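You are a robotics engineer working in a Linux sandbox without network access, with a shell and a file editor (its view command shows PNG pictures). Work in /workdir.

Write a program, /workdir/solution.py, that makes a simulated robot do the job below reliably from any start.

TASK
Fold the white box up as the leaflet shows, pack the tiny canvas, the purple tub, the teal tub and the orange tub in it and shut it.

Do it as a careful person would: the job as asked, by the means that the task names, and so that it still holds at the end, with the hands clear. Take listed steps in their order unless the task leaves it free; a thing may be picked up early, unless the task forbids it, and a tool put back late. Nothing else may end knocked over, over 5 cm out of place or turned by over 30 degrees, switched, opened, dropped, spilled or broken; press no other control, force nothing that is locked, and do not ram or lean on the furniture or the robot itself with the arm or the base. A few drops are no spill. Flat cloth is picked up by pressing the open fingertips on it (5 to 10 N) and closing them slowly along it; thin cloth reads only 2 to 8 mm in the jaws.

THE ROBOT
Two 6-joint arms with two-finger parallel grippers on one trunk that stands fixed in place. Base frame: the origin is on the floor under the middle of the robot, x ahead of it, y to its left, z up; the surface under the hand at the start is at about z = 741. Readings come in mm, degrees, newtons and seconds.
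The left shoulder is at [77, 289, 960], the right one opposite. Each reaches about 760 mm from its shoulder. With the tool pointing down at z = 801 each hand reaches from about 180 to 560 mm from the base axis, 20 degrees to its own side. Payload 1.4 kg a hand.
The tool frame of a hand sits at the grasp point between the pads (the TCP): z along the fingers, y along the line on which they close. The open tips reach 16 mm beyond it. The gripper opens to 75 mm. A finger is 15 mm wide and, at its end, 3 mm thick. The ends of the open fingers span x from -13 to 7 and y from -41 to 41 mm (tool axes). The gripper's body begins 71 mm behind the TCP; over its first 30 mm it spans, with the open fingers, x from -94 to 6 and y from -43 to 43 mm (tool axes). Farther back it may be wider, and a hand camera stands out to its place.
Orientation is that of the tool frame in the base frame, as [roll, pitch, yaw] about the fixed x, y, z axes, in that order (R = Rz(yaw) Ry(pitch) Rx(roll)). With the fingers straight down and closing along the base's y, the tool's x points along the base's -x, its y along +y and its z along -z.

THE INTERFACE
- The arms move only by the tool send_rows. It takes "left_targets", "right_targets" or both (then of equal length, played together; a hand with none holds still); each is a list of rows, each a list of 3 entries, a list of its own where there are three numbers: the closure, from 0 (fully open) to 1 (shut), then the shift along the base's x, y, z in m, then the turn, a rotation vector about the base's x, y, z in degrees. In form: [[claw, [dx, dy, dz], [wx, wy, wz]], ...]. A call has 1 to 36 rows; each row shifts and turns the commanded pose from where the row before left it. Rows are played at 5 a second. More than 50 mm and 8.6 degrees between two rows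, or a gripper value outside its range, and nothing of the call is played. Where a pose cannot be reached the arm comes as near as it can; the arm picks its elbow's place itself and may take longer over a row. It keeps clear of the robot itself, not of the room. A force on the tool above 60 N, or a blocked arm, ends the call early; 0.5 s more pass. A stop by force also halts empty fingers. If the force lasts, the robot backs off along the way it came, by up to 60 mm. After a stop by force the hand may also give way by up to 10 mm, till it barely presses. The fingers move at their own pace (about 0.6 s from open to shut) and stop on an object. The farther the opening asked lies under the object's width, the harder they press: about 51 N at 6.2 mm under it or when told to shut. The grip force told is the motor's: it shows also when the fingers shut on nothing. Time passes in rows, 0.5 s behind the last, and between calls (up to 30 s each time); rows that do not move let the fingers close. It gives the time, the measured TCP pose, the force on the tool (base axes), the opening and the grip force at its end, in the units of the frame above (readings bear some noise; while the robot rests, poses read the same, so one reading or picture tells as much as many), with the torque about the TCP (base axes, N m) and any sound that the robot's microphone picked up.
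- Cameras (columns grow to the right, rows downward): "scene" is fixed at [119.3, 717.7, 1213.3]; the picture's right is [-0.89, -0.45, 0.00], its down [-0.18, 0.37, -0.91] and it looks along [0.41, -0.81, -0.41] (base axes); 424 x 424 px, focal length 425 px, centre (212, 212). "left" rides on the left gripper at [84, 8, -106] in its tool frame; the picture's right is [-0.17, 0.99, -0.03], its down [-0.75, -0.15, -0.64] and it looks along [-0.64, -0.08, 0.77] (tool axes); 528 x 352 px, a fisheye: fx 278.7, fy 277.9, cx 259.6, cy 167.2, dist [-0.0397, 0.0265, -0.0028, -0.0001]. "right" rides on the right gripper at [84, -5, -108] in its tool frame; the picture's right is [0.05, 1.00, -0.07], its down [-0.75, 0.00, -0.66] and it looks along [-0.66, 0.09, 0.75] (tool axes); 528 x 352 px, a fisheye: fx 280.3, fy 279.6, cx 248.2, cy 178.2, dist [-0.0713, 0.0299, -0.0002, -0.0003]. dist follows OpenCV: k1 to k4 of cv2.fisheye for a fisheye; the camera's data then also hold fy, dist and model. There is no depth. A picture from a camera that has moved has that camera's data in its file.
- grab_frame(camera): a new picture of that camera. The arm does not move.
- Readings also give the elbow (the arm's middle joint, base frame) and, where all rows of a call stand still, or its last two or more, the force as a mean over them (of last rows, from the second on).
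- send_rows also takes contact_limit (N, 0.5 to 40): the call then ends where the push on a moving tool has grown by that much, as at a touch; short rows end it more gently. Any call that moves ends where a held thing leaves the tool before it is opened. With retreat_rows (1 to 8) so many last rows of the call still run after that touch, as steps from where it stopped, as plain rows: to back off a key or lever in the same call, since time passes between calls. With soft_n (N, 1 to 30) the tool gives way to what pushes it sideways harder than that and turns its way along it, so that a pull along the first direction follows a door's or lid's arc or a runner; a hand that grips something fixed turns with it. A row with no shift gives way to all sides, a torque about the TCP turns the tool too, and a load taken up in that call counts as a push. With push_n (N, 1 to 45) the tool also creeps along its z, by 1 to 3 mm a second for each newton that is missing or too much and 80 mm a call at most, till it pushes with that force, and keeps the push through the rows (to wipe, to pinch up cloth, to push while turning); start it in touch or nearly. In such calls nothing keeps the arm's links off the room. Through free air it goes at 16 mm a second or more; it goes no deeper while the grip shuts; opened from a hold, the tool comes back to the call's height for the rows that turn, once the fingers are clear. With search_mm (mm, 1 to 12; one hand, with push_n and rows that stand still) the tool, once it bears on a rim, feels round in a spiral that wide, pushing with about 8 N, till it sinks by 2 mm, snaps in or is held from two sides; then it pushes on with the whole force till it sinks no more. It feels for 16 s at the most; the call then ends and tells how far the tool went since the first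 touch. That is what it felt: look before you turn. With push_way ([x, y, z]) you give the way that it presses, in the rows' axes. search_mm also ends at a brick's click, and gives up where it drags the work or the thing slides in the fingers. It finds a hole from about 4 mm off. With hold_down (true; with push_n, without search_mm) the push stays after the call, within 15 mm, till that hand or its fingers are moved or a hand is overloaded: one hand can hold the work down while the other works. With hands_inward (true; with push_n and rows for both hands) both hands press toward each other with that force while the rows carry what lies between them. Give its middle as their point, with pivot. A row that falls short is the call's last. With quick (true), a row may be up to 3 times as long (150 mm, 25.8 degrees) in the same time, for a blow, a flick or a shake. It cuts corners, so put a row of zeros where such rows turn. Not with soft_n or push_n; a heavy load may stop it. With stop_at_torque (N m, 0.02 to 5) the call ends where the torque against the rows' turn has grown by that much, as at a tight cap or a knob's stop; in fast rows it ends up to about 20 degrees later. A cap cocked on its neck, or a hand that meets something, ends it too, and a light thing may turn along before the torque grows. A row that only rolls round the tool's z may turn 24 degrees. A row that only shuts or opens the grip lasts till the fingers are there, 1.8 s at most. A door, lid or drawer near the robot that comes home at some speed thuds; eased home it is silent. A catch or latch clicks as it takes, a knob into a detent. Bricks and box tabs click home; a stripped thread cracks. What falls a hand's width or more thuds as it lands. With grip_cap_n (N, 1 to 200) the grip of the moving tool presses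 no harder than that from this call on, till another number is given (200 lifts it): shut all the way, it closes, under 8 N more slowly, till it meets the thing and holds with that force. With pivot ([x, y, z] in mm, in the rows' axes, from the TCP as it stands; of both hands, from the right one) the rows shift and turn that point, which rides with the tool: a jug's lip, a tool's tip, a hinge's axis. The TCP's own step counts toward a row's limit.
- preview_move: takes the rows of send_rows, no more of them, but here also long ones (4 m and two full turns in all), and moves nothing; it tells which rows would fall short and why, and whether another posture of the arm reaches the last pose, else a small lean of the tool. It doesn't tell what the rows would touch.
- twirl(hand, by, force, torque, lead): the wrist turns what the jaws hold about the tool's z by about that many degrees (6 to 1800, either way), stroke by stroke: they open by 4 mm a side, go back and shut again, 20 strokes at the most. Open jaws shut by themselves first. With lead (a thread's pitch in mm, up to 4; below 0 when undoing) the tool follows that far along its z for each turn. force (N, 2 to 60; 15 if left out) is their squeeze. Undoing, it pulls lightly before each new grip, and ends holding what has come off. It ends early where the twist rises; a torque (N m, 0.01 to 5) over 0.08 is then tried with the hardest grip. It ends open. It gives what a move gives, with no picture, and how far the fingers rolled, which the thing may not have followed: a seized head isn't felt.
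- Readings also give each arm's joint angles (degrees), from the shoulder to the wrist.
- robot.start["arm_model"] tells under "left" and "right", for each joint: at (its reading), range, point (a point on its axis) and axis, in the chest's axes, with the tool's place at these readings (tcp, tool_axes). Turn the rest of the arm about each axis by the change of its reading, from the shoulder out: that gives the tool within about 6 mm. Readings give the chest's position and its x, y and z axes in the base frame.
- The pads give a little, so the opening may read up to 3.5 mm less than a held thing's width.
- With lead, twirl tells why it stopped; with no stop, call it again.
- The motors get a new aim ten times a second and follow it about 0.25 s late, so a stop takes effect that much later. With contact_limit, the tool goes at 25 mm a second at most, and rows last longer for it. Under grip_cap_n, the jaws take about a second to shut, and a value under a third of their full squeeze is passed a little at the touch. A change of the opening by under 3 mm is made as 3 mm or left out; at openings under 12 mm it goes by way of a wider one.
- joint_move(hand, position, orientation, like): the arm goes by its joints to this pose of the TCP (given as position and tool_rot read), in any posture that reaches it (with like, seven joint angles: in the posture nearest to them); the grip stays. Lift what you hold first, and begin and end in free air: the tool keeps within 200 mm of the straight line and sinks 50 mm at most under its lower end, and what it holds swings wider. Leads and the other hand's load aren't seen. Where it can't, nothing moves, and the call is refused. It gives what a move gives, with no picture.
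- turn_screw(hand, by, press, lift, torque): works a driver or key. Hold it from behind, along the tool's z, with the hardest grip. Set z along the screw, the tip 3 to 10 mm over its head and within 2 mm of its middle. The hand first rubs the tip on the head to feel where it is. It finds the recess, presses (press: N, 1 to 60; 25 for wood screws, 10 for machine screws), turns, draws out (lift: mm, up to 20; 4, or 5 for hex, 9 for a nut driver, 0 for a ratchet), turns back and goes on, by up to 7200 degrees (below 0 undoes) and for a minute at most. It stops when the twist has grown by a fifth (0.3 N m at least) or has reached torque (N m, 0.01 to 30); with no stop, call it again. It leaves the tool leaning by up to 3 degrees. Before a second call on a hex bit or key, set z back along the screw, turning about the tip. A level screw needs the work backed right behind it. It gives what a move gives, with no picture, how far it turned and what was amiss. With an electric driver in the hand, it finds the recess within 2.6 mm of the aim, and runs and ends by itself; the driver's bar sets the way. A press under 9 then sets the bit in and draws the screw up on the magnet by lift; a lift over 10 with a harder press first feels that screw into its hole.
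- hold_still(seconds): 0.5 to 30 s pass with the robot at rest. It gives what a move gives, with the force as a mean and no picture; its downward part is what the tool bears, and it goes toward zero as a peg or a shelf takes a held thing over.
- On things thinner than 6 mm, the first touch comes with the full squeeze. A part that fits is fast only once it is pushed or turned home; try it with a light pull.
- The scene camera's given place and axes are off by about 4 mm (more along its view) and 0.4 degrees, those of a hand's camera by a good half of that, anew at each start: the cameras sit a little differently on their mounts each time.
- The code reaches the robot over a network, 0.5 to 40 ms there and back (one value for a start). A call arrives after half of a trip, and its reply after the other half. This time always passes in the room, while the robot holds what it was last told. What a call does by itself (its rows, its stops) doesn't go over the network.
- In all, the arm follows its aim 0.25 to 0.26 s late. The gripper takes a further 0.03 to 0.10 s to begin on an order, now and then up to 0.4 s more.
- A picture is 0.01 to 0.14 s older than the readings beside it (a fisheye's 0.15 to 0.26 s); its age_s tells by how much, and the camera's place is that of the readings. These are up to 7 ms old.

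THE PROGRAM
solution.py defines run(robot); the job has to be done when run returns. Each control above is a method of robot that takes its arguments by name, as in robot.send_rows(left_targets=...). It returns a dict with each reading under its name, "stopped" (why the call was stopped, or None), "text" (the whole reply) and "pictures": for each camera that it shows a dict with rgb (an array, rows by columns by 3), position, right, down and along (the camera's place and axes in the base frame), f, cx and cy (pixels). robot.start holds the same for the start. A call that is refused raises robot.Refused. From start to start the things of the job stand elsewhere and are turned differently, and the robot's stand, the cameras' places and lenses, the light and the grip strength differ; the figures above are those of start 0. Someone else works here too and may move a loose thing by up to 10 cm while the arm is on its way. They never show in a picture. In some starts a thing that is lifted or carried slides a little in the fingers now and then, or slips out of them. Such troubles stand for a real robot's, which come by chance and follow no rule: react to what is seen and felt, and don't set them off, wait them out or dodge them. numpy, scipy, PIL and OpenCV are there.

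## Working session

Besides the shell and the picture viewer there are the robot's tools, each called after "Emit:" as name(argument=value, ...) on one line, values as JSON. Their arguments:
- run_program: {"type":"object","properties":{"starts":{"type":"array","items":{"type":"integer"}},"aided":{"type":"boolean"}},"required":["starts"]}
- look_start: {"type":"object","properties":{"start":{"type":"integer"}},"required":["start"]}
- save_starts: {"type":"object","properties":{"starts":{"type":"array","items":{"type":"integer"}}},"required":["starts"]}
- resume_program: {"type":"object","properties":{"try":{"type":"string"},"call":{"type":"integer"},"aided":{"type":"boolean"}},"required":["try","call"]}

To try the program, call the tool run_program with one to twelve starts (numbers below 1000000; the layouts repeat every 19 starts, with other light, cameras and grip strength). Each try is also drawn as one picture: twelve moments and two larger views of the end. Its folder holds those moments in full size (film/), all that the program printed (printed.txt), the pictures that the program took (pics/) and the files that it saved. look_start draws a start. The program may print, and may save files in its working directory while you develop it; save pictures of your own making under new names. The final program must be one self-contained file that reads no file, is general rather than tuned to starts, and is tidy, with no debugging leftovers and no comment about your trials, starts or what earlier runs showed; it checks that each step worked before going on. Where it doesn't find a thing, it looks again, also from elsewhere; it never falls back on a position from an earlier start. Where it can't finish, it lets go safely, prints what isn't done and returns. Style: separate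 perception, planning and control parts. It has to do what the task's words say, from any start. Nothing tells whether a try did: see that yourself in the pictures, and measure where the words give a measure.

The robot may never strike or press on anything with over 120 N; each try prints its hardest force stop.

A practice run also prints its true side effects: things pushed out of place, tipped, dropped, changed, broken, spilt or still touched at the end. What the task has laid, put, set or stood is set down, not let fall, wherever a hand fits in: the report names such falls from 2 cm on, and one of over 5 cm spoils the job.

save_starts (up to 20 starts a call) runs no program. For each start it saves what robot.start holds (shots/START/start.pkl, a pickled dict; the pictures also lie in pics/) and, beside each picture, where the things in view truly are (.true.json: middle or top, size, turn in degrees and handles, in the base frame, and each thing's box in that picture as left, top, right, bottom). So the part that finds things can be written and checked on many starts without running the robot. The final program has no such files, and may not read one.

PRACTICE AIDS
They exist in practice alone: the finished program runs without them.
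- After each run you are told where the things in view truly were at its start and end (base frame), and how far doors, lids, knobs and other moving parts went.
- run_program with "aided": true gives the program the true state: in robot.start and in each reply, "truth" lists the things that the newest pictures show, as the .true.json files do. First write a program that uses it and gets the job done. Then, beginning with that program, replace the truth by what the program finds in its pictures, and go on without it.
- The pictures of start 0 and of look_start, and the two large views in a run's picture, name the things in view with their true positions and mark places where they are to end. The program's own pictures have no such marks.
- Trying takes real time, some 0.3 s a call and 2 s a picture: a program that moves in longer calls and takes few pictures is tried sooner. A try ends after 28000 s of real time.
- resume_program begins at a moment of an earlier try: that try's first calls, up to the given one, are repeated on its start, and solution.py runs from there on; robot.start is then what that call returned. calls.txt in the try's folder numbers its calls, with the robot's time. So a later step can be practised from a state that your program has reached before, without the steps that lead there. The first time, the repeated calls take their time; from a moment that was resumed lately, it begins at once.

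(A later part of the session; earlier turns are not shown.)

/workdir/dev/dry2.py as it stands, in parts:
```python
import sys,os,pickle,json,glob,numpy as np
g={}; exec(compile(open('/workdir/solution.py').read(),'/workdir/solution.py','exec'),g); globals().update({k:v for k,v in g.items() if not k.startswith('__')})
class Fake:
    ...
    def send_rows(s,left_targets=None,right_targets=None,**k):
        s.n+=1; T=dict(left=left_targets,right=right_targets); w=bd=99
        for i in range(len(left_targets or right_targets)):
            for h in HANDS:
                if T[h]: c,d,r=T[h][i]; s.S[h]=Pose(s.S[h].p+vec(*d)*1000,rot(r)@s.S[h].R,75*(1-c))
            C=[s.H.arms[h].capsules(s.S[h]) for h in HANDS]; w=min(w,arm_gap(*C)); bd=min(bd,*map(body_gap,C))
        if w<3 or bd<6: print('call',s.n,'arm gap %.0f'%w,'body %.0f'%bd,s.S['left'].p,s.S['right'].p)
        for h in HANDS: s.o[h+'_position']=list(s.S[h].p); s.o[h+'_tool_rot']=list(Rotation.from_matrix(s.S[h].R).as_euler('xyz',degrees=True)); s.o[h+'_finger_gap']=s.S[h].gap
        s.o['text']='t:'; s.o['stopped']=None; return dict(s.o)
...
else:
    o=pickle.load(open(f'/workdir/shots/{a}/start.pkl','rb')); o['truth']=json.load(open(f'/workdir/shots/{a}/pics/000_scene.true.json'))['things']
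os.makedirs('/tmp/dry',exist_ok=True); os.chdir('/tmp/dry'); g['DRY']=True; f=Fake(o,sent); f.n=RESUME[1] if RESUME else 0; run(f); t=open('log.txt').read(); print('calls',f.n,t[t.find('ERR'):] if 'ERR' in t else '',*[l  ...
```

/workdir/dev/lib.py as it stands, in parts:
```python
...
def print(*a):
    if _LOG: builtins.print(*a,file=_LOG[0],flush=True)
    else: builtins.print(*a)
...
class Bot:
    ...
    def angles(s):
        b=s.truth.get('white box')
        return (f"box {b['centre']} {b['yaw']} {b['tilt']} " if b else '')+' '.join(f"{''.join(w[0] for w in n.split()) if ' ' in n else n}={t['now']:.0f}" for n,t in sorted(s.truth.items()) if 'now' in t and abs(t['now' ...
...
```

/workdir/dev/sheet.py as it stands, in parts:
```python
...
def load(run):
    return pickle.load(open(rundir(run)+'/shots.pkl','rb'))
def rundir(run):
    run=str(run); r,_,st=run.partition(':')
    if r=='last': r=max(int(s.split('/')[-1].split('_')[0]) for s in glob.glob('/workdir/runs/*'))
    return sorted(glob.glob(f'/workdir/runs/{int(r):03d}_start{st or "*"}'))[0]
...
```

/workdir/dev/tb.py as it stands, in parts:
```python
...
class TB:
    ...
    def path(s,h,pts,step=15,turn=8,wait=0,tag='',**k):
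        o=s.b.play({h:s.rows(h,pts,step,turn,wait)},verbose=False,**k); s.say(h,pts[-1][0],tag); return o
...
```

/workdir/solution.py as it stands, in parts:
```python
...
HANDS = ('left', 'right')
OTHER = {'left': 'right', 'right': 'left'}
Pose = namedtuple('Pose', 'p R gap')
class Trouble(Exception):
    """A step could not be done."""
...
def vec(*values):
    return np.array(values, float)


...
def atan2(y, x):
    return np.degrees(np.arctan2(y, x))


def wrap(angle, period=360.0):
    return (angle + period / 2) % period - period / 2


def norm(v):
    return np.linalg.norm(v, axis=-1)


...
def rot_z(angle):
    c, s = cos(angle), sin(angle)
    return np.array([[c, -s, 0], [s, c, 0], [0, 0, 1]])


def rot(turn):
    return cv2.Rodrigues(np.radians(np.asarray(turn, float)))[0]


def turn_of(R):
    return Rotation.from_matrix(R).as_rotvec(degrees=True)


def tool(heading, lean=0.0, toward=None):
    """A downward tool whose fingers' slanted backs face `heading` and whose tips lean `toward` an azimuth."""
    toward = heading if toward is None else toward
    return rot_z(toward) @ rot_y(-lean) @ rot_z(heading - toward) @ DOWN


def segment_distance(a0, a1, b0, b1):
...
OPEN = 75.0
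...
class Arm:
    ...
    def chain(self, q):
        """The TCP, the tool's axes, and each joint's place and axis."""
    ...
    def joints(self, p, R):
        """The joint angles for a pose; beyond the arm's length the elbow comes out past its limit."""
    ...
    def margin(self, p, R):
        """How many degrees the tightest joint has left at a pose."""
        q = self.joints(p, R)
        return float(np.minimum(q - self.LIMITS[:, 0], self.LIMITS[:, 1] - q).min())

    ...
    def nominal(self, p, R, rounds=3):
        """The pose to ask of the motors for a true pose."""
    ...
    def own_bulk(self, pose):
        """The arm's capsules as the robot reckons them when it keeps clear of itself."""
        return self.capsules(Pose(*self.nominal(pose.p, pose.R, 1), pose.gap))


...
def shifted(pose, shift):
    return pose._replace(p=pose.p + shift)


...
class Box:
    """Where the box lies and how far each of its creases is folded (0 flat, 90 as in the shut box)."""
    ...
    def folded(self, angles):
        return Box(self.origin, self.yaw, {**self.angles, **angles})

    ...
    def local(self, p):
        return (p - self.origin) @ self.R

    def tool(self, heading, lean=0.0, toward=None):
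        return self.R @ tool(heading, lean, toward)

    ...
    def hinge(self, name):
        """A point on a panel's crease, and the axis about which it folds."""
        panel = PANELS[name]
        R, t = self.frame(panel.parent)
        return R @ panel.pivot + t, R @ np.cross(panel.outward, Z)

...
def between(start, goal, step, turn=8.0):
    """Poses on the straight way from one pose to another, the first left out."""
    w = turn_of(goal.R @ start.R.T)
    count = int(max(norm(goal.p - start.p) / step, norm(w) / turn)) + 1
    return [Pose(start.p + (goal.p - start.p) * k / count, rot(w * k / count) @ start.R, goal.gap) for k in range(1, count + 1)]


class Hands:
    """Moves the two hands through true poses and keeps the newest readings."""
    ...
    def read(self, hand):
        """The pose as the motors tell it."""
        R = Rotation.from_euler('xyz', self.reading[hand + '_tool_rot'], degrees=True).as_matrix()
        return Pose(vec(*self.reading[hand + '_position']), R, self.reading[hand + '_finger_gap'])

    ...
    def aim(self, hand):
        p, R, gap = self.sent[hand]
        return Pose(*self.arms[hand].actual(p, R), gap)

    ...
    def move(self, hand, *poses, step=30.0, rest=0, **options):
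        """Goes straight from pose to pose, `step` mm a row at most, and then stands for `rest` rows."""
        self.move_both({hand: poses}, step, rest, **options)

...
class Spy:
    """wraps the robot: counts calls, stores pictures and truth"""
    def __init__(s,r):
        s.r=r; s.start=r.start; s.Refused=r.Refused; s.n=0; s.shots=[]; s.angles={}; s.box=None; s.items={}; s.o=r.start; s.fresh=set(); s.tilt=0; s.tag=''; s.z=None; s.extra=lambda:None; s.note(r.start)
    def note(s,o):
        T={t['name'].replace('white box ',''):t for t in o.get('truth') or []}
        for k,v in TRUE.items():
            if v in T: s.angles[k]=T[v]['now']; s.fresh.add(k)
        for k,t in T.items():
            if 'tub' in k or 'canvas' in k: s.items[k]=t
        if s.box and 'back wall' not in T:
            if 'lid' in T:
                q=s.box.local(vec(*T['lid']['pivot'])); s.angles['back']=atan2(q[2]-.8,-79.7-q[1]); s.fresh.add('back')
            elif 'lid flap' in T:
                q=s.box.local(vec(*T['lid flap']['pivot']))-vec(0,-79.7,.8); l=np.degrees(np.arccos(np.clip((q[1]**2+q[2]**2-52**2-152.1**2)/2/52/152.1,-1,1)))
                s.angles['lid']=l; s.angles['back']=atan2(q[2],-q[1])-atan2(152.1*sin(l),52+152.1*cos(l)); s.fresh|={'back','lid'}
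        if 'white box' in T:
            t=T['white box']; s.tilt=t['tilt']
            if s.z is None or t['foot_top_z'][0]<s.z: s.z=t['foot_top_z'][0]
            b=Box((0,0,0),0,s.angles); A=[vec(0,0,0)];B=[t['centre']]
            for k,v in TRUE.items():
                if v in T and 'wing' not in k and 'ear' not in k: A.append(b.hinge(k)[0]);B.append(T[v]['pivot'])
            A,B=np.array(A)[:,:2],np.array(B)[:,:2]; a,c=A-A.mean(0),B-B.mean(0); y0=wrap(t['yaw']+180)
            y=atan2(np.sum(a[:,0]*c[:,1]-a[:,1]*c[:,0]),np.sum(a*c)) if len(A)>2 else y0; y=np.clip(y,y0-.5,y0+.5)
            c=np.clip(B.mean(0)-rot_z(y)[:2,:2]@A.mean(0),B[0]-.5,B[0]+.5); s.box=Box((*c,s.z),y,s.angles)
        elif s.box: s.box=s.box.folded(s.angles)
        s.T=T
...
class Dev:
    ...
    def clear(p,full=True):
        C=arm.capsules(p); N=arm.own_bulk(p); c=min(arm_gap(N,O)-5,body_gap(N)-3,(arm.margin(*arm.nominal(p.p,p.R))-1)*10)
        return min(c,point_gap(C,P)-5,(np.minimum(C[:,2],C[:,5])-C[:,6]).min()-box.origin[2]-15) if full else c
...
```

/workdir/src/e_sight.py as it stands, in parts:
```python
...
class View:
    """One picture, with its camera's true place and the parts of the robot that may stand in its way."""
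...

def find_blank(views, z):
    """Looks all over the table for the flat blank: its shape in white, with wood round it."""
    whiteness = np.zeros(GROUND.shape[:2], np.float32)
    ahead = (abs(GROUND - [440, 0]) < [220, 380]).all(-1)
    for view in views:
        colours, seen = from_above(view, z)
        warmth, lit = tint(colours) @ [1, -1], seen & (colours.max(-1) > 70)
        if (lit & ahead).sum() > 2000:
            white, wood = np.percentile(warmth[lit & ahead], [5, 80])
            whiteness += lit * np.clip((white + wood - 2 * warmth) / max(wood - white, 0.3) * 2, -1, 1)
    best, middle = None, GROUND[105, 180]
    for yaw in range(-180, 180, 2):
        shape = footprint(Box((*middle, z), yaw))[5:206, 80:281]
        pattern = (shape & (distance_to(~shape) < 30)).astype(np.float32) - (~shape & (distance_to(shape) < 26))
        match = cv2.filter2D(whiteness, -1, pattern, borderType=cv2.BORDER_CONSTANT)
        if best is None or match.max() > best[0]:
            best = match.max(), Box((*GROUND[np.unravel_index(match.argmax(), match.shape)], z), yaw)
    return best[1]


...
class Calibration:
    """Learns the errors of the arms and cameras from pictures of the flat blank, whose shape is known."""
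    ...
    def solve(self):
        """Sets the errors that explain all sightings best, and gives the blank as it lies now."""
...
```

```bash
cd /workdir/dev; for r in 27 28 29; do ls ../runs/0${r}_start11 | tr '\n' ' '; ./l $r | cut -c1-150 | grep -v placed | awk 'NR<=44'; done | cut -c1-130 | head -75
```

```text
calls.txt film film.png log.txt marks.pkl pics printed.txt shots.pkl solution.py  [0 #13] far side [369 65] 0.4 
[1 #20] closed gap 51.0 f 10.8 Fz 23 pin [-2 -1.1] [370 65] 0.3 
[2 #22] top gap 47.9 f 0.1 Fz 20 pin [2.5 -1.5] [369 64] 0.4 fs=4 TILT 4 
[3 #24] open gap 75.0 f 0.1 Fz -0 pin [0.2 4.5] [367 66] 0.8 fs=12 
[4 #25] far side [367 66] 0.8 fs=12 
[5 #30] top [60 39 63] gap 60.8 f 0.1 Fz 19 pin [-0.5 -0.2] [367 66] 0.8 fs=64 
[6 #32] open gap 74.9 f 0.2 Fz 19 pin [-2.1 -0.4] [367 66] 0.8 fs=29 
[7 #34] top [77 37 55] gap 54.0 f 0.0 Fz 18 pin [-0 -0.4] [368 66] 0.8 fs=77 
[8 #36] open gap 74.9 f 0.1 Fz 18 pin [-0.8 0] [368 66] 0.8 fs=36 
[9 #38] far side [368 66] 0.8 fs=36 
[10 #43] top [96 38 49] gap 47.9 f 0.0 Fz 14 pin [1.5 0.4] [368 66] 0.8 fs=94 
[11 #45] open gap 74.8 f 0.0 Fz 19 pin [0.2 -0.2] [367 65] 0.8 fs=46 
[12 #47] far side [367 65] 0.8 fs=46 
[13 #52] top [145 30 20 21] gap 20.4 f 0.1 Fz 16 pin [4.2 -0.4] [368 65] 0.8 fs=138 
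[14 #54] open gap 74.8 f 0.1 Fz 18 pin [1.2 -0] [366 65] 0.9 fs=70 
[15 #57] near side [366 65] 0.9 
[16 #62] closed gap 51.7 f 14.2 Fz 18 pin [0.7 0.1] [364 65] 1.1 
[17 #64] top gap 48.2 f 4.4 Fz 19 pin [5 2.2] [366 64] 0.9 ns=42 
[18 #66] open gap 75.0 f 0.1 Fz -0 pin [0.4 6.5] [367 65] 0.8 ns=13 
[19 #67] near side [367 65] 0.8 ns=13 
[20 #73] top [61 38 62] gap 60.8 f 0.1 Fz 16 pin [2.7 0.8] [366 65] 0.8 ns=66 
[21 #75] open gap 75.0 f 0.1 Fz 16 pin [0.6 0.5] [366 65] 0.8 ns=30 
[22 #77] top [78 37 54] gap 53.2 f 0.1 Fz 14 pin [6 1.1] [366 64] 0.8 ns=75 
[23 #79] open gap 74.3 f 0.0 Fz 20 pin [2.9 -0] [366 64] 0.8 ns=36 
[24 #81] near side [367 65] 0.8 ns=36 
[25 #85] top [96 38 49] gap 48.4 f 0.1 Fz 14 pin [4.9 1.3] [380 62] 0.1 ns=78 
[26 #87] open gap 74.6 f 0.2 Fz 20 pin [1.8 -0.1] [380 62] 0.2 ns=38 
[27 #89] near side [380 62] 0.1 ns=38 
[28 #93] top [104 40 44] gap 43.1 f 0.0 Fz 16 pin [7.2 1.6] [384 61] 0.0 ns=98 
[29 #95] open gap 74.3 f 0.0 Fz 19 pin [4.2 -0.2] [384 61] 0.0 ns=52 
[30 #99] flap [384 62] -0.2 
[31 #104] closed gap 44.0 f 11.0 Fz 27 pin [1 0.3] [384 61] -0.1 
[32 #106] top gap 42.8 f 5.6 Fz 20 pin [3.6 1.5] [384 61] -0.1 flap=43 
[33 #108] open gap 75.0 f 0.1 Fz 0 pin [0.9 3.5] [384 61] -0.1 flap=16 
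[34 #109] flap [384 61] -0.1 flap=16 
[35 #113] top [70 37 58] gap 57.0 f 0.0 Fz 19 pin [2.4 0.6] [384 61] -0.2 flap=69 
[36 #115] open gap 74.9 f 0.1 Fz 22 pin [0.5 0.8] [384 61] -0.2 flap=32 
[37 #117] top [92 38 47] gap 46.3 f 0.0 Fz 15 pin [6.1 1.3] [384 69] -0.1 flap=74 
[38 #119] open gap 74.8 f 0.0 Fz 24 pin [4.2 0.1] [384 69] -0.1 flap=35 
[39 #121] flap [384 70] -0.1 flap=35 
[40 #126] top [113 40 38] gap 36.8 f 0.0 Fz 18 pin [4.6 0.8] [384 69] -0.1 flap=111 
[41 #128] open gap 74.8 f 0.1 Fz 21 pin [2.7 0.5] [384 69] -0.1 flap=55 
[42 #130] flap [384 70] -0.1 flap=55 
[43 #135] top [160 8 32 14] gap 31.1 f 0.0 Fz 25 pin [2.9 -0.1] [385 67] -0.4 flap=162 
calls.txt film film.png log.txt marks.pkl pics printed.txt shots.pkl solution.py  [0 #233] far wing [386 76] 4.6 fw=54 
[1 #238] top [165 9 26 18] gap 25.1 f 1.1 Fz 24 pin [-1 -2.3] [388 76] 4.5 fw=165 
[2 #240] [387 76] 4.3 fw=91 
[3 #242] near wing [387 76] 4.3 nw=42 
[4 #249] top [165 21 14 24] gap 16.0 f 19.4 Fz 27 pin [5 0.9] [385 77] 4.4 nw=161 
[5 #251] [385 77] 4.3 nw=89 
[6 #254] near side [385 76] 4.3 
[7 #259] top [148 25 23 21] gap 22.7 f 5.9 Fz 20 pin [9.2 1.6] [383 75] 4.4 ns=142 
[8 #261] [384 76] 4.3 ns=77 
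[9 #263] far side [384 76] 4.3 fs=69 
[10 #270] top [148 8 42 12] gap 41.7 f 0.1 Fz 24 pin [4.1 -1.2] [386 76] 4.4 fs=138 
[11 #272] [385 76] 4.3 fs=78 
[12 #274] far front ear [385 76] 4.3 fs=78 ffe=-1 fbe=-1 ns=77 nw=89 
gap 1.1 
[13 #282] top 155 1.3 [-1.4 0.5 6.4] [400 59] 16.6 fs=87 ffe=140 fbe=-1 ns=77 nw=89 
[14 #286] rest [403 63] 14.1 fs=78 ffe=70 fbe=-1 ns=77 nw=89 
[15 #287] near front ear [403 63] 14.1 fs=78 ffe=70 fbe=-1 ns=77 nw=89 
plan hop left clearance -204
ERR (Trouble('the left hand cannot reach [299 133 839]'), [528, 679, 669, 523, 378, 381, 406])

calls.txt film film.png log.txt marks.pkl pics printed.txt shots.pkl solution.py  [0 #275] drag [385 76] 4.3 fs=78 ffe=-1 fbe=-1 n
#278 t=347 press l aim [-4.5 0.9 -3.9] at [-0.3 0.4 3.1] F [1.2 -0.4 11.9] gap 74.9
#279 t=348 dragged l aim [-21 -9.3 -3.9] at [-8.8 -10.1 3.6] F [2.6 2.1 11.8] gap 74.6 
[1 #280] drag [377 68] 3.6 fs=77 ffe=-1 fbe=-1 ns=77 
#281 t=350 dragged l aim [-19.2 -4 -3.9] at [-4.7 -7.1 4] F [3.7 1 10.7] gap 74.6 
[2 #282] drag [371 64] 3.2 fs=77 ffe=-1 fbe=-1 ns=77 
#283 t=351 dragged l aim [-14.4 0.1 -3.9] at [2.9 -5.7 4.2] F [4.4 0.4 10.4] gap 74.6 
[3 #285] [371 64] 3.0 fs=77 ffe=-1 fbe=-1 ns=77 
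#289 t=360 press l aim [1.2 146 -13.3] at [-1.9 124.9 3.4] F [0.3 -0.4 18.6] gap 0.0 
[4 #290] far back ear [371 64] 3.0 fs=77 ffe=-1 ns=77 nw=89 
plan hop right clearance -92
```

```bash
cd /workdir/src; cat > g_plan.py <<'EOF'


# ======================================================================================== planning

BODY = vec(160, 785, 860)  # the robot's own shelf: how far ahead it reaches, and between which heights


def capsule_gap(a, b):
    return (segment_distance(a[:, None, :3], a[:, None, 3:6], b[:, :3], b[:, 3:6]) - a[:, None, 6] - b[:, 6]).min()


def body_gap(capsules):
    points = np.linspace(capsules[:, :3], capsules[:, 3:6], 5)
    height = np.maximum(np.maximum(BODY[1] - points[..., 2], points[..., 2] - BODY[2]), 0)
    return (np.hypot(np.maximum(points[..., 0] - BODY[0], 0), height) - capsules[:, 6]).min()


def point_gap(capsules, points):
    along, to = capsules[:, 3:6] - capsules[:, :3], points[:, None] - capsules[:, :3]
    part = np.clip((to * along).sum(-1) / (along * along).sum(-1), 0, 1)
    return (norm(to - part[..., None] * along) - capsules[:, 6]).min(initial=99.0)


def lowest(capsules):
    return (np.minimum(capsules[:, 2], capsules[:, 5]) - capsules[:, 6]).min()


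class Space:
    """The room that one hand has, between the robot itself, the table and what stands on it."""

    def __init__(self, hands, hand, obstacles, level):
        self.arm, self.obstacles, self.level = hands.arms[hand], obstacles, level
        other = OTHER[hand]
        self.other = np.vstack([hands.arms[other].own_bulk(pose) for pose in (hands.aim(other), hands.pose(other))])

    def freedom(self, pose):
        """How far a pose is from the joints' limits, the robot's body and its other arm; below 0 it can't be had."""
        asked = Pose(*self.arm.nominal(pose.p, pose.R, 2), pose.gap)
        capsules = self.arm.capsules(asked)
        return min(capsule_gap(capsules, self.other) - 5, body_gap(capsules) - 3, (self.arm.margin(asked.p, asked.R) - 1) * 10)

    def room(self, pose):
        capsules = self.arm.capsules(pose)
        return min(self.freedom(pose), point_gap(capsules, self.obstacles) - 12, lowest(capsules) - self.level - 15)

    def joint_way(self, start, goal):
        first, last = self.arm.joints(start.p, start.R), self.arm.joints(goal.p, goal.R)
        count = int(max(norm(goal.p - start.p) / 35, abs(last - first).max() / 7, norm(turn_of(goal.R @ start.R.T)) / 7)) + 1
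        return [Pose(*self.arm.chain(q)[:2], goal.gap) for q in np.linspace(first, last, count + 1)[1:]]

    def way(self, start, goal):
        """Poses that lead up, across and down to the goal, and how much room they leave."""
        chance, arm, best = np.random.default_rng(0), self.arm, (None, -np.inf)
        for attempt in range(100):
            if attempt < 4:
                heights = [max(start.p[2], goal.p[2]) + 25 * attempt] * 2 if attempt else [start.p[2], goal.p[2]]
            else:
                heights = self.level + chance.uniform(85, 130 + 2 * attempt, 2)
            up, over = (shifted(pose, Z * max(0.0, z - pose.p[2])) for pose, z in zip((start, goal), heights))
            stops = []
            if attempt > 7 and attempt % 4:
                aside = chance.normal(size=(2, 3)) * [50, 60, 20] + vec(-15, 110 * arm.side, 15)
                stops = [shifted(pose, shift) for pose, shift in zip([[up], [over], [up, over]][attempt % 4 - 1], aside)]
            elif attempt > 7:
                q = (arm.joints(up.p, up.R) + arm.joints(over.p, over.R)) / 2 + chance.normal([-15, -10, 0, 0, 0, 0], [15, 12, 12, 15, 15, 30])
                stops = [Pose(*arm.chain(np.clip(q, arm.LIMITS[:, 0] + 6, arm.LIMITS[:, 1] - 6))[:2], goal.gap)]
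            if any(arm.margin(pose.p, pose.R) < 4 for pose in stops):
                continue
            way = [up]
            for pose in stops + [over]:
                way += self.joint_way(way[-1], pose)
            room = min(self.freedom(pose) for pose in between(start, up, 25) + between(goal, over, 25))
            for pose in way + [up._replace(gap=goal.gap)]:
                room = min(room, self.room(pose)) if room > best[1] else room
            if room > best[1]:
                best = way + [goal], room
            if room > 0:
                break
        return best
EOF
cat > f_things.py <<'EOF'


class World:
    """What is known of the table and the things on it."""

    def __init__(self):
        self.box, self.table, self.things = None, None, {}

    @property
    def level(self):
        return self.box.origin[2]

    def obstacles(self, without=None):
        points = self.box.points()
        return points[points[:, 2] > self.level + 8][::2]
EOF
cat > j_job.py <<'EOF'


# ========================================================================================= the job

TABLE_LEVEL = 741.0
WORK = vec(370, 65)


class Worker:
    """The moves and looks that all steps share."""

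    def __init__(self, robot):
        self.robot, self.hands, self.world = robot, Hands(robot), World()
        self.calibration = Calibration(self.hands)

    def view(self, name):
        return View(name, self.robot.grab_frame(camera=name)['pictures'][name], self.hands)

    def space(self, hand, without=None):
        return Space(self.hands, hand, self.world.obstacles(without), self.world.level)

    def travel(self, hand, goal, rest=1):
        way, room = self.space(hand).way(self.hands.aim(hand), goal)
        if room < -4:
            raise Trouble(f'there is no free way for the {hand} hand')
        self.hands.move(hand, *way, step=45, rest=rest)

    def look_round(self):
        views = [View(name, picture, self.hands) for name, picture in self.robot.start['pictures'].items()]
        self.calibration.blanks.append(find_blank(views, TABLE_LEVEL))
        for view in views:
            self.calibration.add(view)
        self.world.box = self.calibration.solve()
        for x, y, z, heading, lean in ((380, 110, 200, 0, 15), (340, 170, 180, -90, -10), (420, 150, 180, -130, -10), (380, 330, 200, -20, 15), (400, 400, 200, 70, -15)):
            for hand, arm in self.hands.arms.items():
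                self.travel(hand, Pose(vec(x, y * arm.side, self.world.level + z), tool(heading * arm.side, lean), OPEN), rest=2)
                views.append(self.view(hand))
                self.calibration.add(views[-1])
        views.append(self.view('scene'))
        self.calibration.add(views[-1])
        self.world.box = self.calibration.solve()
EOF
cd ../dev; cat > n.py <<'EOF'

# ---- dev harness
import pickle, builtins, glob, traceback, time, sys
np.set_printoptions(precision=1,suppress=True,linewidth=220)
_LOG=[]
def log(*a): builtins.print(*a,**(dict(file=_LOG[0],flush=True) if _LOG else {}))
TRUE={'far side':'left side','near side':'right side','far front ear':'left front ear','near front ear':'right front ear','far back ear':'left back ear','near back ear':'right back ear','front':'front wall','top':'wall top','inner':'inner wall','back':'back wall','lid':'lid','flap':'lid flap','far wing':'left lid wing','near wing':'right lid wing'}
def short(n): return ''.join(w[0] for w in n.split()) if ' ' in n else n
class Spy:
    def __init__(s,r):
        s.r=r; s.start={k:v for k,v in r.start.items() if k!='truth'}; s.Refused=r.Refused; s.n=0; s.angles={}; s.box=None; s.items={}; s.fresh=set(); s.tilt=0; s.z=None; s.k=0; s.note(r.start); s.f=open('shots.bin','wb')
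    def note(s,o):
        T={t['name'].replace('white box ',''):t for t in o.get('truth') or []}
        for k,v in TRUE.items():
            if v in T: s.angles[k]=T[v]['now']; s.fresh.add(k)
        for k,t in T.items():
            if 'tub' in k or 'canvas' in k or 'leaflet' in k: s.items[k]=t
        if s.box and 'back wall' not in T:
            if 'lid' in T:
                q=s.box.local(vec(*T['lid']['pivot'])); s.angles['back']=atan2(q[2]-.8,-79.7-q[1]) if 'white box' in T and q[2]>6 else s.angles.get('back',0)
        if 'white box' in T:
            t=T['white box']; s.tilt=t['tilt']; s.fresh.add('floor')
            if s.z is None: s.z=t['centre'][2]-.8
            b=Box((0,0,0),0,s.angles); A=[vec(0,0,0)];B=[t['centre']]
            for k,v in TRUE.items():
                if v in T and 'wing' not in k and 'ear' not in k: A.append(b.hinge(k)[0]);B.append(T[v]['pivot'])
            A,B=np.array(A)[:,:2],np.array(B)[:,:2]; a,c=A-A.mean(0),B-B.mean(0); y0=wrap(t['yaw']+180)
            y=atan2(np.sum(a[:,0]*c[:,1]-a[:,1]*c[:,0]),np.sum(a*c)) if len(A)>2 else y0; y=np.clip(y,y0-.5,y0+.5)
            c=np.clip(B.mean(0)-rot_z(y)[:2,:2]@A.mean(0),B[0]-.5,B[0]+.5); s.box=Box((*c,s.z),y,s.angles)
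        elif s.box: s.box=s.box.folded(s.angles)
        s.T=T
    def send_rows(s,**k):
        s.n+=1; s.fresh=set(); o=s.r.send_rows(**k)
        extra=[l for l in o['text'].split('\n') if not l.startswith(('left_','right_','chest','t:')) and 'joints allow' not in l]
        if extra: log(f'#{s.n}',str(extra)[:170])
        o.pop('truth',None); return o
    def hold_still(s,**k): s.n+=1; return s.r.hold_still(**k)
    def grab_frame(s,camera):
        s.n+=1; o=s.r.grab_frame(camera=camera); s.note(o); o.pop('truth',None); return o
_view_init=View.__init__
def _vi(v,name,pic,H):
    _view_init(v,name,pic,H); s=H.robot; v.k=s.k; s.k+=1
    tag='/'.join(f.name for f in traceback.extract_stack()[:-1] if f.name not in('<module>','run','view','<listcomp>','main','w') and 'solution' in f.filename)
    pickle.dump(dict(cam=name,pic=pic,tag=tag,n=s.n,o={k:x for k,x in H.reading.items() if k not in('pictures','text','truth')},sent={h:tuple(H.sent[h]) for h in HANDS},T=s.T,box=s.box and (s.box.origin,s.box.yaw,dict(s.angles)),items=dict(s.items),
        extra={**{h:H.arms[h].errors for h in HANDS},'scene':H.scene_errors},gauge=getattr(s,'gauge',None)),s.f); s.f.flush()
View.__init__=_vi
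EOF
cat > y.py <<'EOF'
def run(robot):
    _LOG.append(open('log.txt','w')); r=Spy(robot); J=Worker(r); t=time.time()
    try: J.look_round(); log(J.world.box.origin-r.box.origin,J.world.box.yaw-r.box.yaw,len(J.calibration.sightings),[len(v) for v in J.calibration.tips.values()],time.time()-t)
    except Exception: log('ERR',traceback.format_exc()[-900:])
EOF
cat > dry3.py <<'EOF'
import sys,os,pickle,json,glob,numpy as np
g={}; exec(compile(open('/workdir/solution.py').read(),'/workdir/solution.py','exec'),g); globals().update({k:v for k,v in g.items() if not k.startswith('__')})
class Fake:
    class Refused(Exception): pass
    def __init__(s,o):
        s.start=o; s.o=dict(o); s.n=0; s.H=Hands(s); s.S=dict(s.H.sent)
    def send_rows(s,left_targets=None,right_targets=None,**k):
        s.n+=1; T=dict(left=left_targets,right=right_targets); w=bd=99
        for i in range(len(left_targets or right_targets)):
            for h in HANDS:
                if T[h]: c,d,r=T[h][i]; s.S[h]=Pose(s.S[h].p+vec(*d)*1000,rot(r)@s.S[h].R,75*(1-c))
            C=[s.H.arms[h].capsules(s.S[h]) for h in HANDS]; w=min(w,capsule_gap(*C)); bd=min(bd,*map(body_gap,C))
        if w<3 or bd<3: print('call',s.n,'arm gap %.0f'%w,'body %.0f'%bd,s.S['left'].p,s.S['right'].p,[f.name for f in traceback.extract_stack()][3:-5])
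        for h in HANDS: s.o[h+'_position']=list(s.S[h].p); s.o[h+'_tool_rot']=list(Rotation.from_matrix(s.S[h].R).as_euler('xyz',degrees=True)); s.o[h+'_finger_gap']=s.S[h].gap
        s.o['text']='t:'; s.o['stopped']=None; return dict(s.o)
    def grab_frame(s,camera): s.n+=1; return dict(pictures=s.start['pictures'])
    def hold_still(s,seconds): s.n+=1; return dict(s.o)
os.makedirs('/tmp/dry',exist_ok=True); os.chdir('/tmp/dry')
for a in eval(sys.argv[1]):
    o=pickle.load(open(f'/workdir/shots/{a}/start.pkl','rb')); o['truth']=sum([json.load(open(f'/workdir/shots/{a}/pics/000_{c}.true.json'))['things'] for c in ('left','right','scene')],[])
    T={t['name']:t for t in o['truth']}; tb=Box(vec(*T['white box']['centre'])-Z*.8,wrap(T['white box']['yaw']+180))
    g['find_blank']=lambda *a:tb; Calibration.add=lambda s,v:True; Calibration.solve=lambda s:s.blanks[-1]
    if os.path.exists('/workdir/dev/stub.py'): exec(open('/workdir/dev/stub.py').read())
    _LOG.clear(); f=Fake(o); run(f); t=open('log.txt').read(); print(a,'calls',f.n,t[t.find('ERR'):] if 'ERR' in t else '',*[l for l in t.split('\n') if l.startswith('plan')])
EOF
cat > mk <<'EOF'
#!/bin/bash
cd /workdir/dev; cat ../src/[a-z]_*.py n.py "$@" > ../solution.py
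EOF
chmod +x mk; ./mk y.py; python3 dry3.py "range(19)" | tr '\n' ';'
python3 - <<'EOF'
s=open('/workdir/dev/sheet.py').read()
s=s.replace('''    return pickle.load(open(rundir(run)+'/shots.pkl','rb'))
''','''    d=rundir(run)
    if glob.glob(d+'/shots.pkl'): return pickle.load(open(d+'/shots.pkl','rb'))
    f=open(d+'/shots.bin','rb'); S=[]
    while True:
        try: S.append(pickle.load(f))
        except Exception: return S
''')
open('/workdir/dev/sheet.py','w').write(s)
EOF
```

```text
0 calls 21 ;1 calls 21 ;2 calls 21 ;3 calls 21 ;4 calls 21 ;5 calls 21 ;6 calls 21 ;7 calls 21 ;8 calls 21 ;9 calls 21 ;10 calls 21 ;11 calls 21 ;12 calls 21 ;13 calls 21 ;14 calls 21 ;15 calls 21 ;16 calls 21 ;17 calls 21 ;18 calls 21 ;
```

Emit:
run_program(starts=[0,1,2,4,5,7,9,10,13,15,16,17], aided=true)

```text
start 0: the program ran to its end; ended at 31 s after 16 calls; force stops 0; side effects: none; picture: runs/054_start0/film.png
truly, at the start (base frame, mm): white box middle [419.0, 14.0, 742.0], turned -178.0 degrees; tiny canvas middle [610.0, 36.0, 750.0], turned 74.0 degrees; white box inside top [419.0, 13.0, 743.0], turned -178.0 degrees; purple tub middle [638.0, -117.0, 756.0], turned -65.0 degrees; teal tub middle [730.0, 181.0, 756.0], turned -159.0 degrees; orange tub middle [679.0, -1.0, 756.0], turned 34.0 degrees; white box right back ear middle [310.0, -94.0, 742.0], turned to 0.0 degrees (shut 90.0, open 0.0); white box right lid wing middle [322.0, -200.0, 742.0], turned to 0.0 degrees (shut 90.0, open 0.0); white box back wall middle [422.0, -92.0, 742.0], turned to -0.0 degrees (shut 90.0, open 0.0); white box right side middle [307.0, 11.0, 742.0], turned to -0.0 degrees (shut 90.0, open 0.0); white box right front ear middle [304.0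, 117.0, 742.0], turned to -0.0 degrees (shut 90.0, open 0.0); white box lid middle [424.0, -194.0, 742.0], turned to 0.0 degrees (shut 90.0, open 0.0); white box front wall middle [416.0, 120.0, 742.0], turned to -0.0 degrees (shut 90.0, open 0.0); white box wall top middle [415.0, 148.0, 742.0], turned to -0.0 degrees (shut 90.0, open 0.0); white box inner wall middle [414.0, 176.0, 742.0], turned to -0.0 degrees (shut 90.0, open 0.0); white box left back ear middle [533.0, -88.0, 742.0], turned to 0.0 degrees (shut 90.0, open 0.0)
truly, at the end (base frame, mm): white box middle [419.0, 14.0, 742.0], turned -178.0 degrees; tiny canvas middle [610.0, 36.0, 750.0], turned 74.0 degrees; white box inside top [419.0, 13.0, 743.0], turned -178.0 degrees; purple tub middle [638.0, -117.0, 756.0], turned -65.0 degrees; teal tub middle [730.0, 181.0, 756.0], turned -159.0 degrees; white box lid flap middle [427.0, -291.0, 742.0], turned to 0.0 degrees (shut 90.0, open 0.0); white box right lid wing middle [322.0, -200.0, 742.0], turned to 0.0 degrees (shut 90.0, open 0.0); white box lid middle [424.0, -194.0, 742.0], turned to 0.0 degrees (shut 90.0, open 0.0); white box inner wall middle [414.0, 176.0, 742.0], turned to -0.0 degrees (shut 90.0, open 0.0); white box wall top middle [415.0, 148.0, 742.0], turned to -0.0 degrees (shut 90.0, open 0.0); white box left lid wing middle [527.0, -194.0, 742.0], turned to 0.0 degrees (shut 90.0, open 0.0); white box front wall middle [416.0, 120.0, 742.0], turned to -0.0 degrees (shut 90.0, open 0.0); white box right front ear middle [304.0, 117.0, 742.0], turned to -0.0 degrees (shut 90.0, open 0.0); white box back wall middle [422.0, -92.0, 742.0], turned to -0.0 degrees (shut 90.0, open 0.0); white box right back ear middle [310.0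, -94.0, 742.0], turned to 0.0 degrees (shut 90.0, open 0.0); white box left front ear middle [527.0, 124.0, 742.0], turned to -0.0 degrees (shut 90.0, open 0.0)
truly, parts that move: white box right back ear turns from 90 (shut) to 0 (open) degrees: 0 at the start, 0 to 0 on the way, 0 at the end; white box right lid wing turns from 90 (shut) to 0 (open) degrees: 0 at the start, 0 to 0 on the way, 0 at the end; white box back wall turns from 90 (shut) to 0 (open) degrees: -0 at the start, -0 to -0 on the way, -0 at the end; white box right side turns from 90 (shut) to 0 (open) degrees: -0 at the start, -0 to -0 on the way, -0 at the end; white box right front ear turns from 90 (shut) to 0 (open) degrees: -0 at the start, -0 to -0 on the way, -0 at the end; white box lid turns from 90 (shut) to 0 (open) degrees: 0 at the start, 0 to 0 on the way, 0 at the end; white box front wall turns from 90 (shut) to 0 (open) degrees: -0 at the start, -0 to -0 on the way, -0 at the end; white box wall top turns from 90 (shut) to 0 (open) degrees: -0 at the start, -0 to -0 on the way, -0 at the end

start 1: the program ran to its end; ended at 31 s after 16 calls; force stops 0; side effects: none; picture: runs/054_start1/film.png
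truly, at the start (base frame, mm): white box middle [263.0, 86.0, 751.0], turned -176.0 degrees; tiny canvas middle [532.0, -3.0, 758.0], turned -102.0 degrees; white box inside top [263.0, 84.0, 752.0], turned -176.0 degrees; purple tub middle [451.0, 254.0, 764.0], turned -33.0 degrees; teal tub middle [555.0, -86.0, 764.0], turned -154.0 degrees; orange tub middle [428.0, 118.0, 764.0], turned 31.0 degrees; white box inner wall middle [250.0, 247.0, 751.0], turned to -0.0 degrees (shut 90.0, open 0.0); white box lid middle [279.0, -122.0, 751.0], turned to 0.0 degrees (shut 90.0, open 0.0); white box wall top middle [253.0, 219.0, 751.0], turned to -0.0 degrees (shut 90.0, open 0.0); white box left lid wing middle [382.0, -117.0, 751.0], turned to 0.0 degrees (shut 90.0, open 0.0); white box left front ear middle [366.0, 200.0, 751.0], turned to -0.0 degrees (shut 90.0, open 0.0); white box front wall middle [255.0, 191.0, 751.0], turned to -0.0 degrees (shut 90.0, open 0.0); white box back wall middle [271.0, -20.0, 751.0], turned to -0.0 degrees (shut 90.0, open 0.0); white box left back ear middle [382.0, -11.0, 751.0], turned to 0.0 degrees (shut 90.0, open 0.0); white box lid flap middle [286.0, -219.0, 751.0], turned to 0.0 degrees (shut 90.0, open 0.0); white box right lid wing middle [176.0, -133.0, 751.0], turned to 0.0 degrees (shut 90.0, open 0.0)
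truly, at the end (base frame, mm): white box middle [263.0, 86.0, 751.0], turned -176.0 degrees; tiny canvas middle [532.0, -3.0, 758.0], turned -102.0 degrees; white box inside top [263.0, 84.0, 752.0], turned -176.0 degrees; purple tub middle [451.0, 254.0, 764.0], turned -33.0 degrees; teal tub middle [555.0, -86.0, 764.0], turned -154.0 degrees; orange tub middle [428.0, 118.0, 764.0], turned 31.0 degrees; white box lid flap middle [286.0, -219.0, 751.0], turned to 0.0 degrees (shut 90.0, open 0.0); white box left front ear middle [366.0, 200.0, 751.0], turned to -0.0 degrees (shut 90.0, open 0.0); white box inner wall middle [250.0, 247.0, 751.0], turned to -0.0 degrees (shut 90.0, open 0.0); white box wall top middle [253.0, 219.0, 751.0], turned to -0.0 degrees (shut 90.0, open 0.0); white box front wall middle [255.0, 191.0, 751.0], turned to -0.0 degrees (shut 90.0, open 0.0); white box left lid wing middle [382.0, -117.0, 751.0], turned to 0.0 degrees (shut 90.0, open 0.0); white box lid middle [279.0, -122.0, 751.0], turned to 0.0 degrees (shut 90.0, open 0.0); white box left side middle [375.0, 94.0, 751.0], turned to -0.0 degrees (shut 90.0, open 0.0); white box right lid wing middle [176.0, -133.0, 751.0], turned to 0.0 degrees (shut 90.0, open 0.0); white box right front ear middle [143.0, 183.0, 751.0], turned to -0.0 degrees (shut 90.0, open 0.0)
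truly, parts that move: white box inner wall turns from 90 (shut) to 0 (open) degrees: -0 at the start, -0 to -0 on the way, -0 at the end; white box lid turns from 90 (shut) to 0 (open) degrees: 0 at the start, 0 to 0 on the way, 0 at the end; white box wall top turns from 90 (shut) to 0 (open) degrees: -0 at the start, -0 to -0 on the way, -0 at the end; white box left lid wing turns from 90 (shut) to 0 (open) degrees: 0 at the start, 0 to 0 on the way, 0 at the end; white box left front ear turns from 90 (shut) to 0 (open) degrees: -0 at the start, -0 to -0 on the way, -0 at the end; white box front wall turns from 90 (shut) to 0 (open) degrees: -0 at the start, -0 to -0 on the way, -0 at the end; white box back wall turns from 90 (shut) to 0 (open) degrees: -0 at the start, -0 to -0 on the way, -0 at the end; white box left back ear turns from 90 (shut) to 0 (open) degrees: 0 at the start, 0 to 0 on the way, 0 at the end

start 2: the program ran to its end; ended at 40 s after 21 calls; force stops 0; side effects: none; picture: runs/054_start2/film.png
truly, at the start (base frame, mm): white box middle [409.0, 265.0, 750.0], turned -171.0 degrees; tiny canvas middle [602.0, -67.0, 758.0], turned -103.0 degrees; white box inside top [409.0, 264.0, 751.0], turned -171.0 degrees; purple tub middle [611.0, 159.0, 765.0], turned -58.0 degrees; teal tub middle [610.0, 218.0, 765.0], turned -6.0 degrees; orange tub middle [647.0, 41.0, 765.0], turned 143.0 degrees; white box right side middle [298.0, 248.0, 750.0], turned to -0.0 degrees (shut 90.0, open 0.0); white box right front ear middle [282.0, 353.0, 750.0], turned to -0.0 degrees (shut 90.0, open 0.0); white box right back ear middle [314.0, 144.0, 750.0], turned to 0.0 degrees (shut 90.0, open 0.0); white box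 right lid wing middle [338.0, 40.0, 750.0], turned to 0.0 degrees (shut 90.0, open 0.0); white box front wall middle [393.0, 369.0, 750.0], turned to -0.0 degrees (shut 90.0, open 0.0); white box wall top middle [389.0, 397.0, 750.0], turned to -0.0 degrees (shut 90.0, open 0.0); white box back wall middle [424.0, 160.0, 750.0], turned to -0.0 degrees (shut 90.0, open 0.0); white box lid flap middle [454.0, -37.0, 750.0], turned to 0.0 degrees (shut 90.0, open 0.0); white box inner wall middle [384.0, 425.0, 750.0], turned to -0.0 degrees (shut 90.0, open 0.0); white box lid middle [440.0, 59.0, 750.0], turned to 0.0 degrees (shut 90.0, open 0.0)
truly, at the end (base frame, mm): white box middle [409.0, 265.0, 750.0], turned -171.0 degrees; tiny canvas middle [602.0, -67.0, 758.0], turned -103.0 degrees; white box inside top [409.0, 264.0, 751.0], turned -171.0 degrees; purple tub middle [611.0, 159.0, 765.0], turned -58.0 degrees; teal tub middle [610.0, 218.0, 765.0], turned -6.0 degrees; orange tub middle [647.0, 41.0, 765.0], turned 143.0 degrees; white box wall top middle [389.0, 397.0, 750.0], turned to -0.0 degrees (shut 90.0, open 0.0); white box front wall middle [393.0, 369.0, 750.0], turned to -0.0 degrees (shut 90.0, open 0.0); white box inner wall middle [384.0, 425.0, 750.0], turned to -0.0 degrees (shut 90.0, open 0.0); white box left front ear middle [503.0, 387.0, 750.0], turned to -0.0 degrees (shut 90.0, open 0.0); white box right front ear middle [282.0, 353.0, 750.0], turned to -0.0 degrees (shut 90.0, open 0.0); white box left side middle [519.0, 282.0, 750.0], turned to -0.0 degrees (shut 90.0, open 0.0); white box right side middle [298.0, 248.0, 750.0], turned to -0.0 degrees (shut 90.0, open 0.0); white box back wall middle [424.0, 160.0, 750.0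], turned to -0.0 degrees (shut 90.0, open 0.0); white box left back ear middle [535.0, 178.0, 750.0], turned to 0.0 degrees (shut 90.0, open 0.0); square post middle [419.0, -669.0, 759.0], turned 95.0 degrees
truly, parts that move: white box right side turns from 90 (shut) to 0 (open) degrees: -0 at the start, -0 to -0 on the way, -0 at the end; white box right front ear turns from 90 (shut) to 0 (open) degrees: -0 at the start, -0 to -0 on the way, -0 at the end; white box right back ear turns from 90 (shut) to 0 (open) degrees: 0 at the start, 0 to 0 on the way, 0 at the end; white box right lid wing turns from 90 (shut) to 0 (open) degrees: 0 at the start, 0 to 0 on the way, 0 at the end; white box front wall turns from 90 (shut) to 0 (open) degrees: -0 at the start, -0 to -0 on the way, -0 at the end; white box wall top turns from 90 (shut) to 0 (open) degrees: -0 at the start, -0 to -0 on the way, -0 at the end; white box back wall turns from 90 (shut) to 0 (open) degrees: -0 at the start, -0 to -0 on the way, -0 at the end; white box lid flap turns from 90 (shut) to 0 (open) degrees: 0 at the start, 0 to 0 on the way, 0 at the end

start 4: the program ran to its end; ended at 32 s after 16 calls; force stops 0; side effects: none; picture: runs/054_start4/film.png
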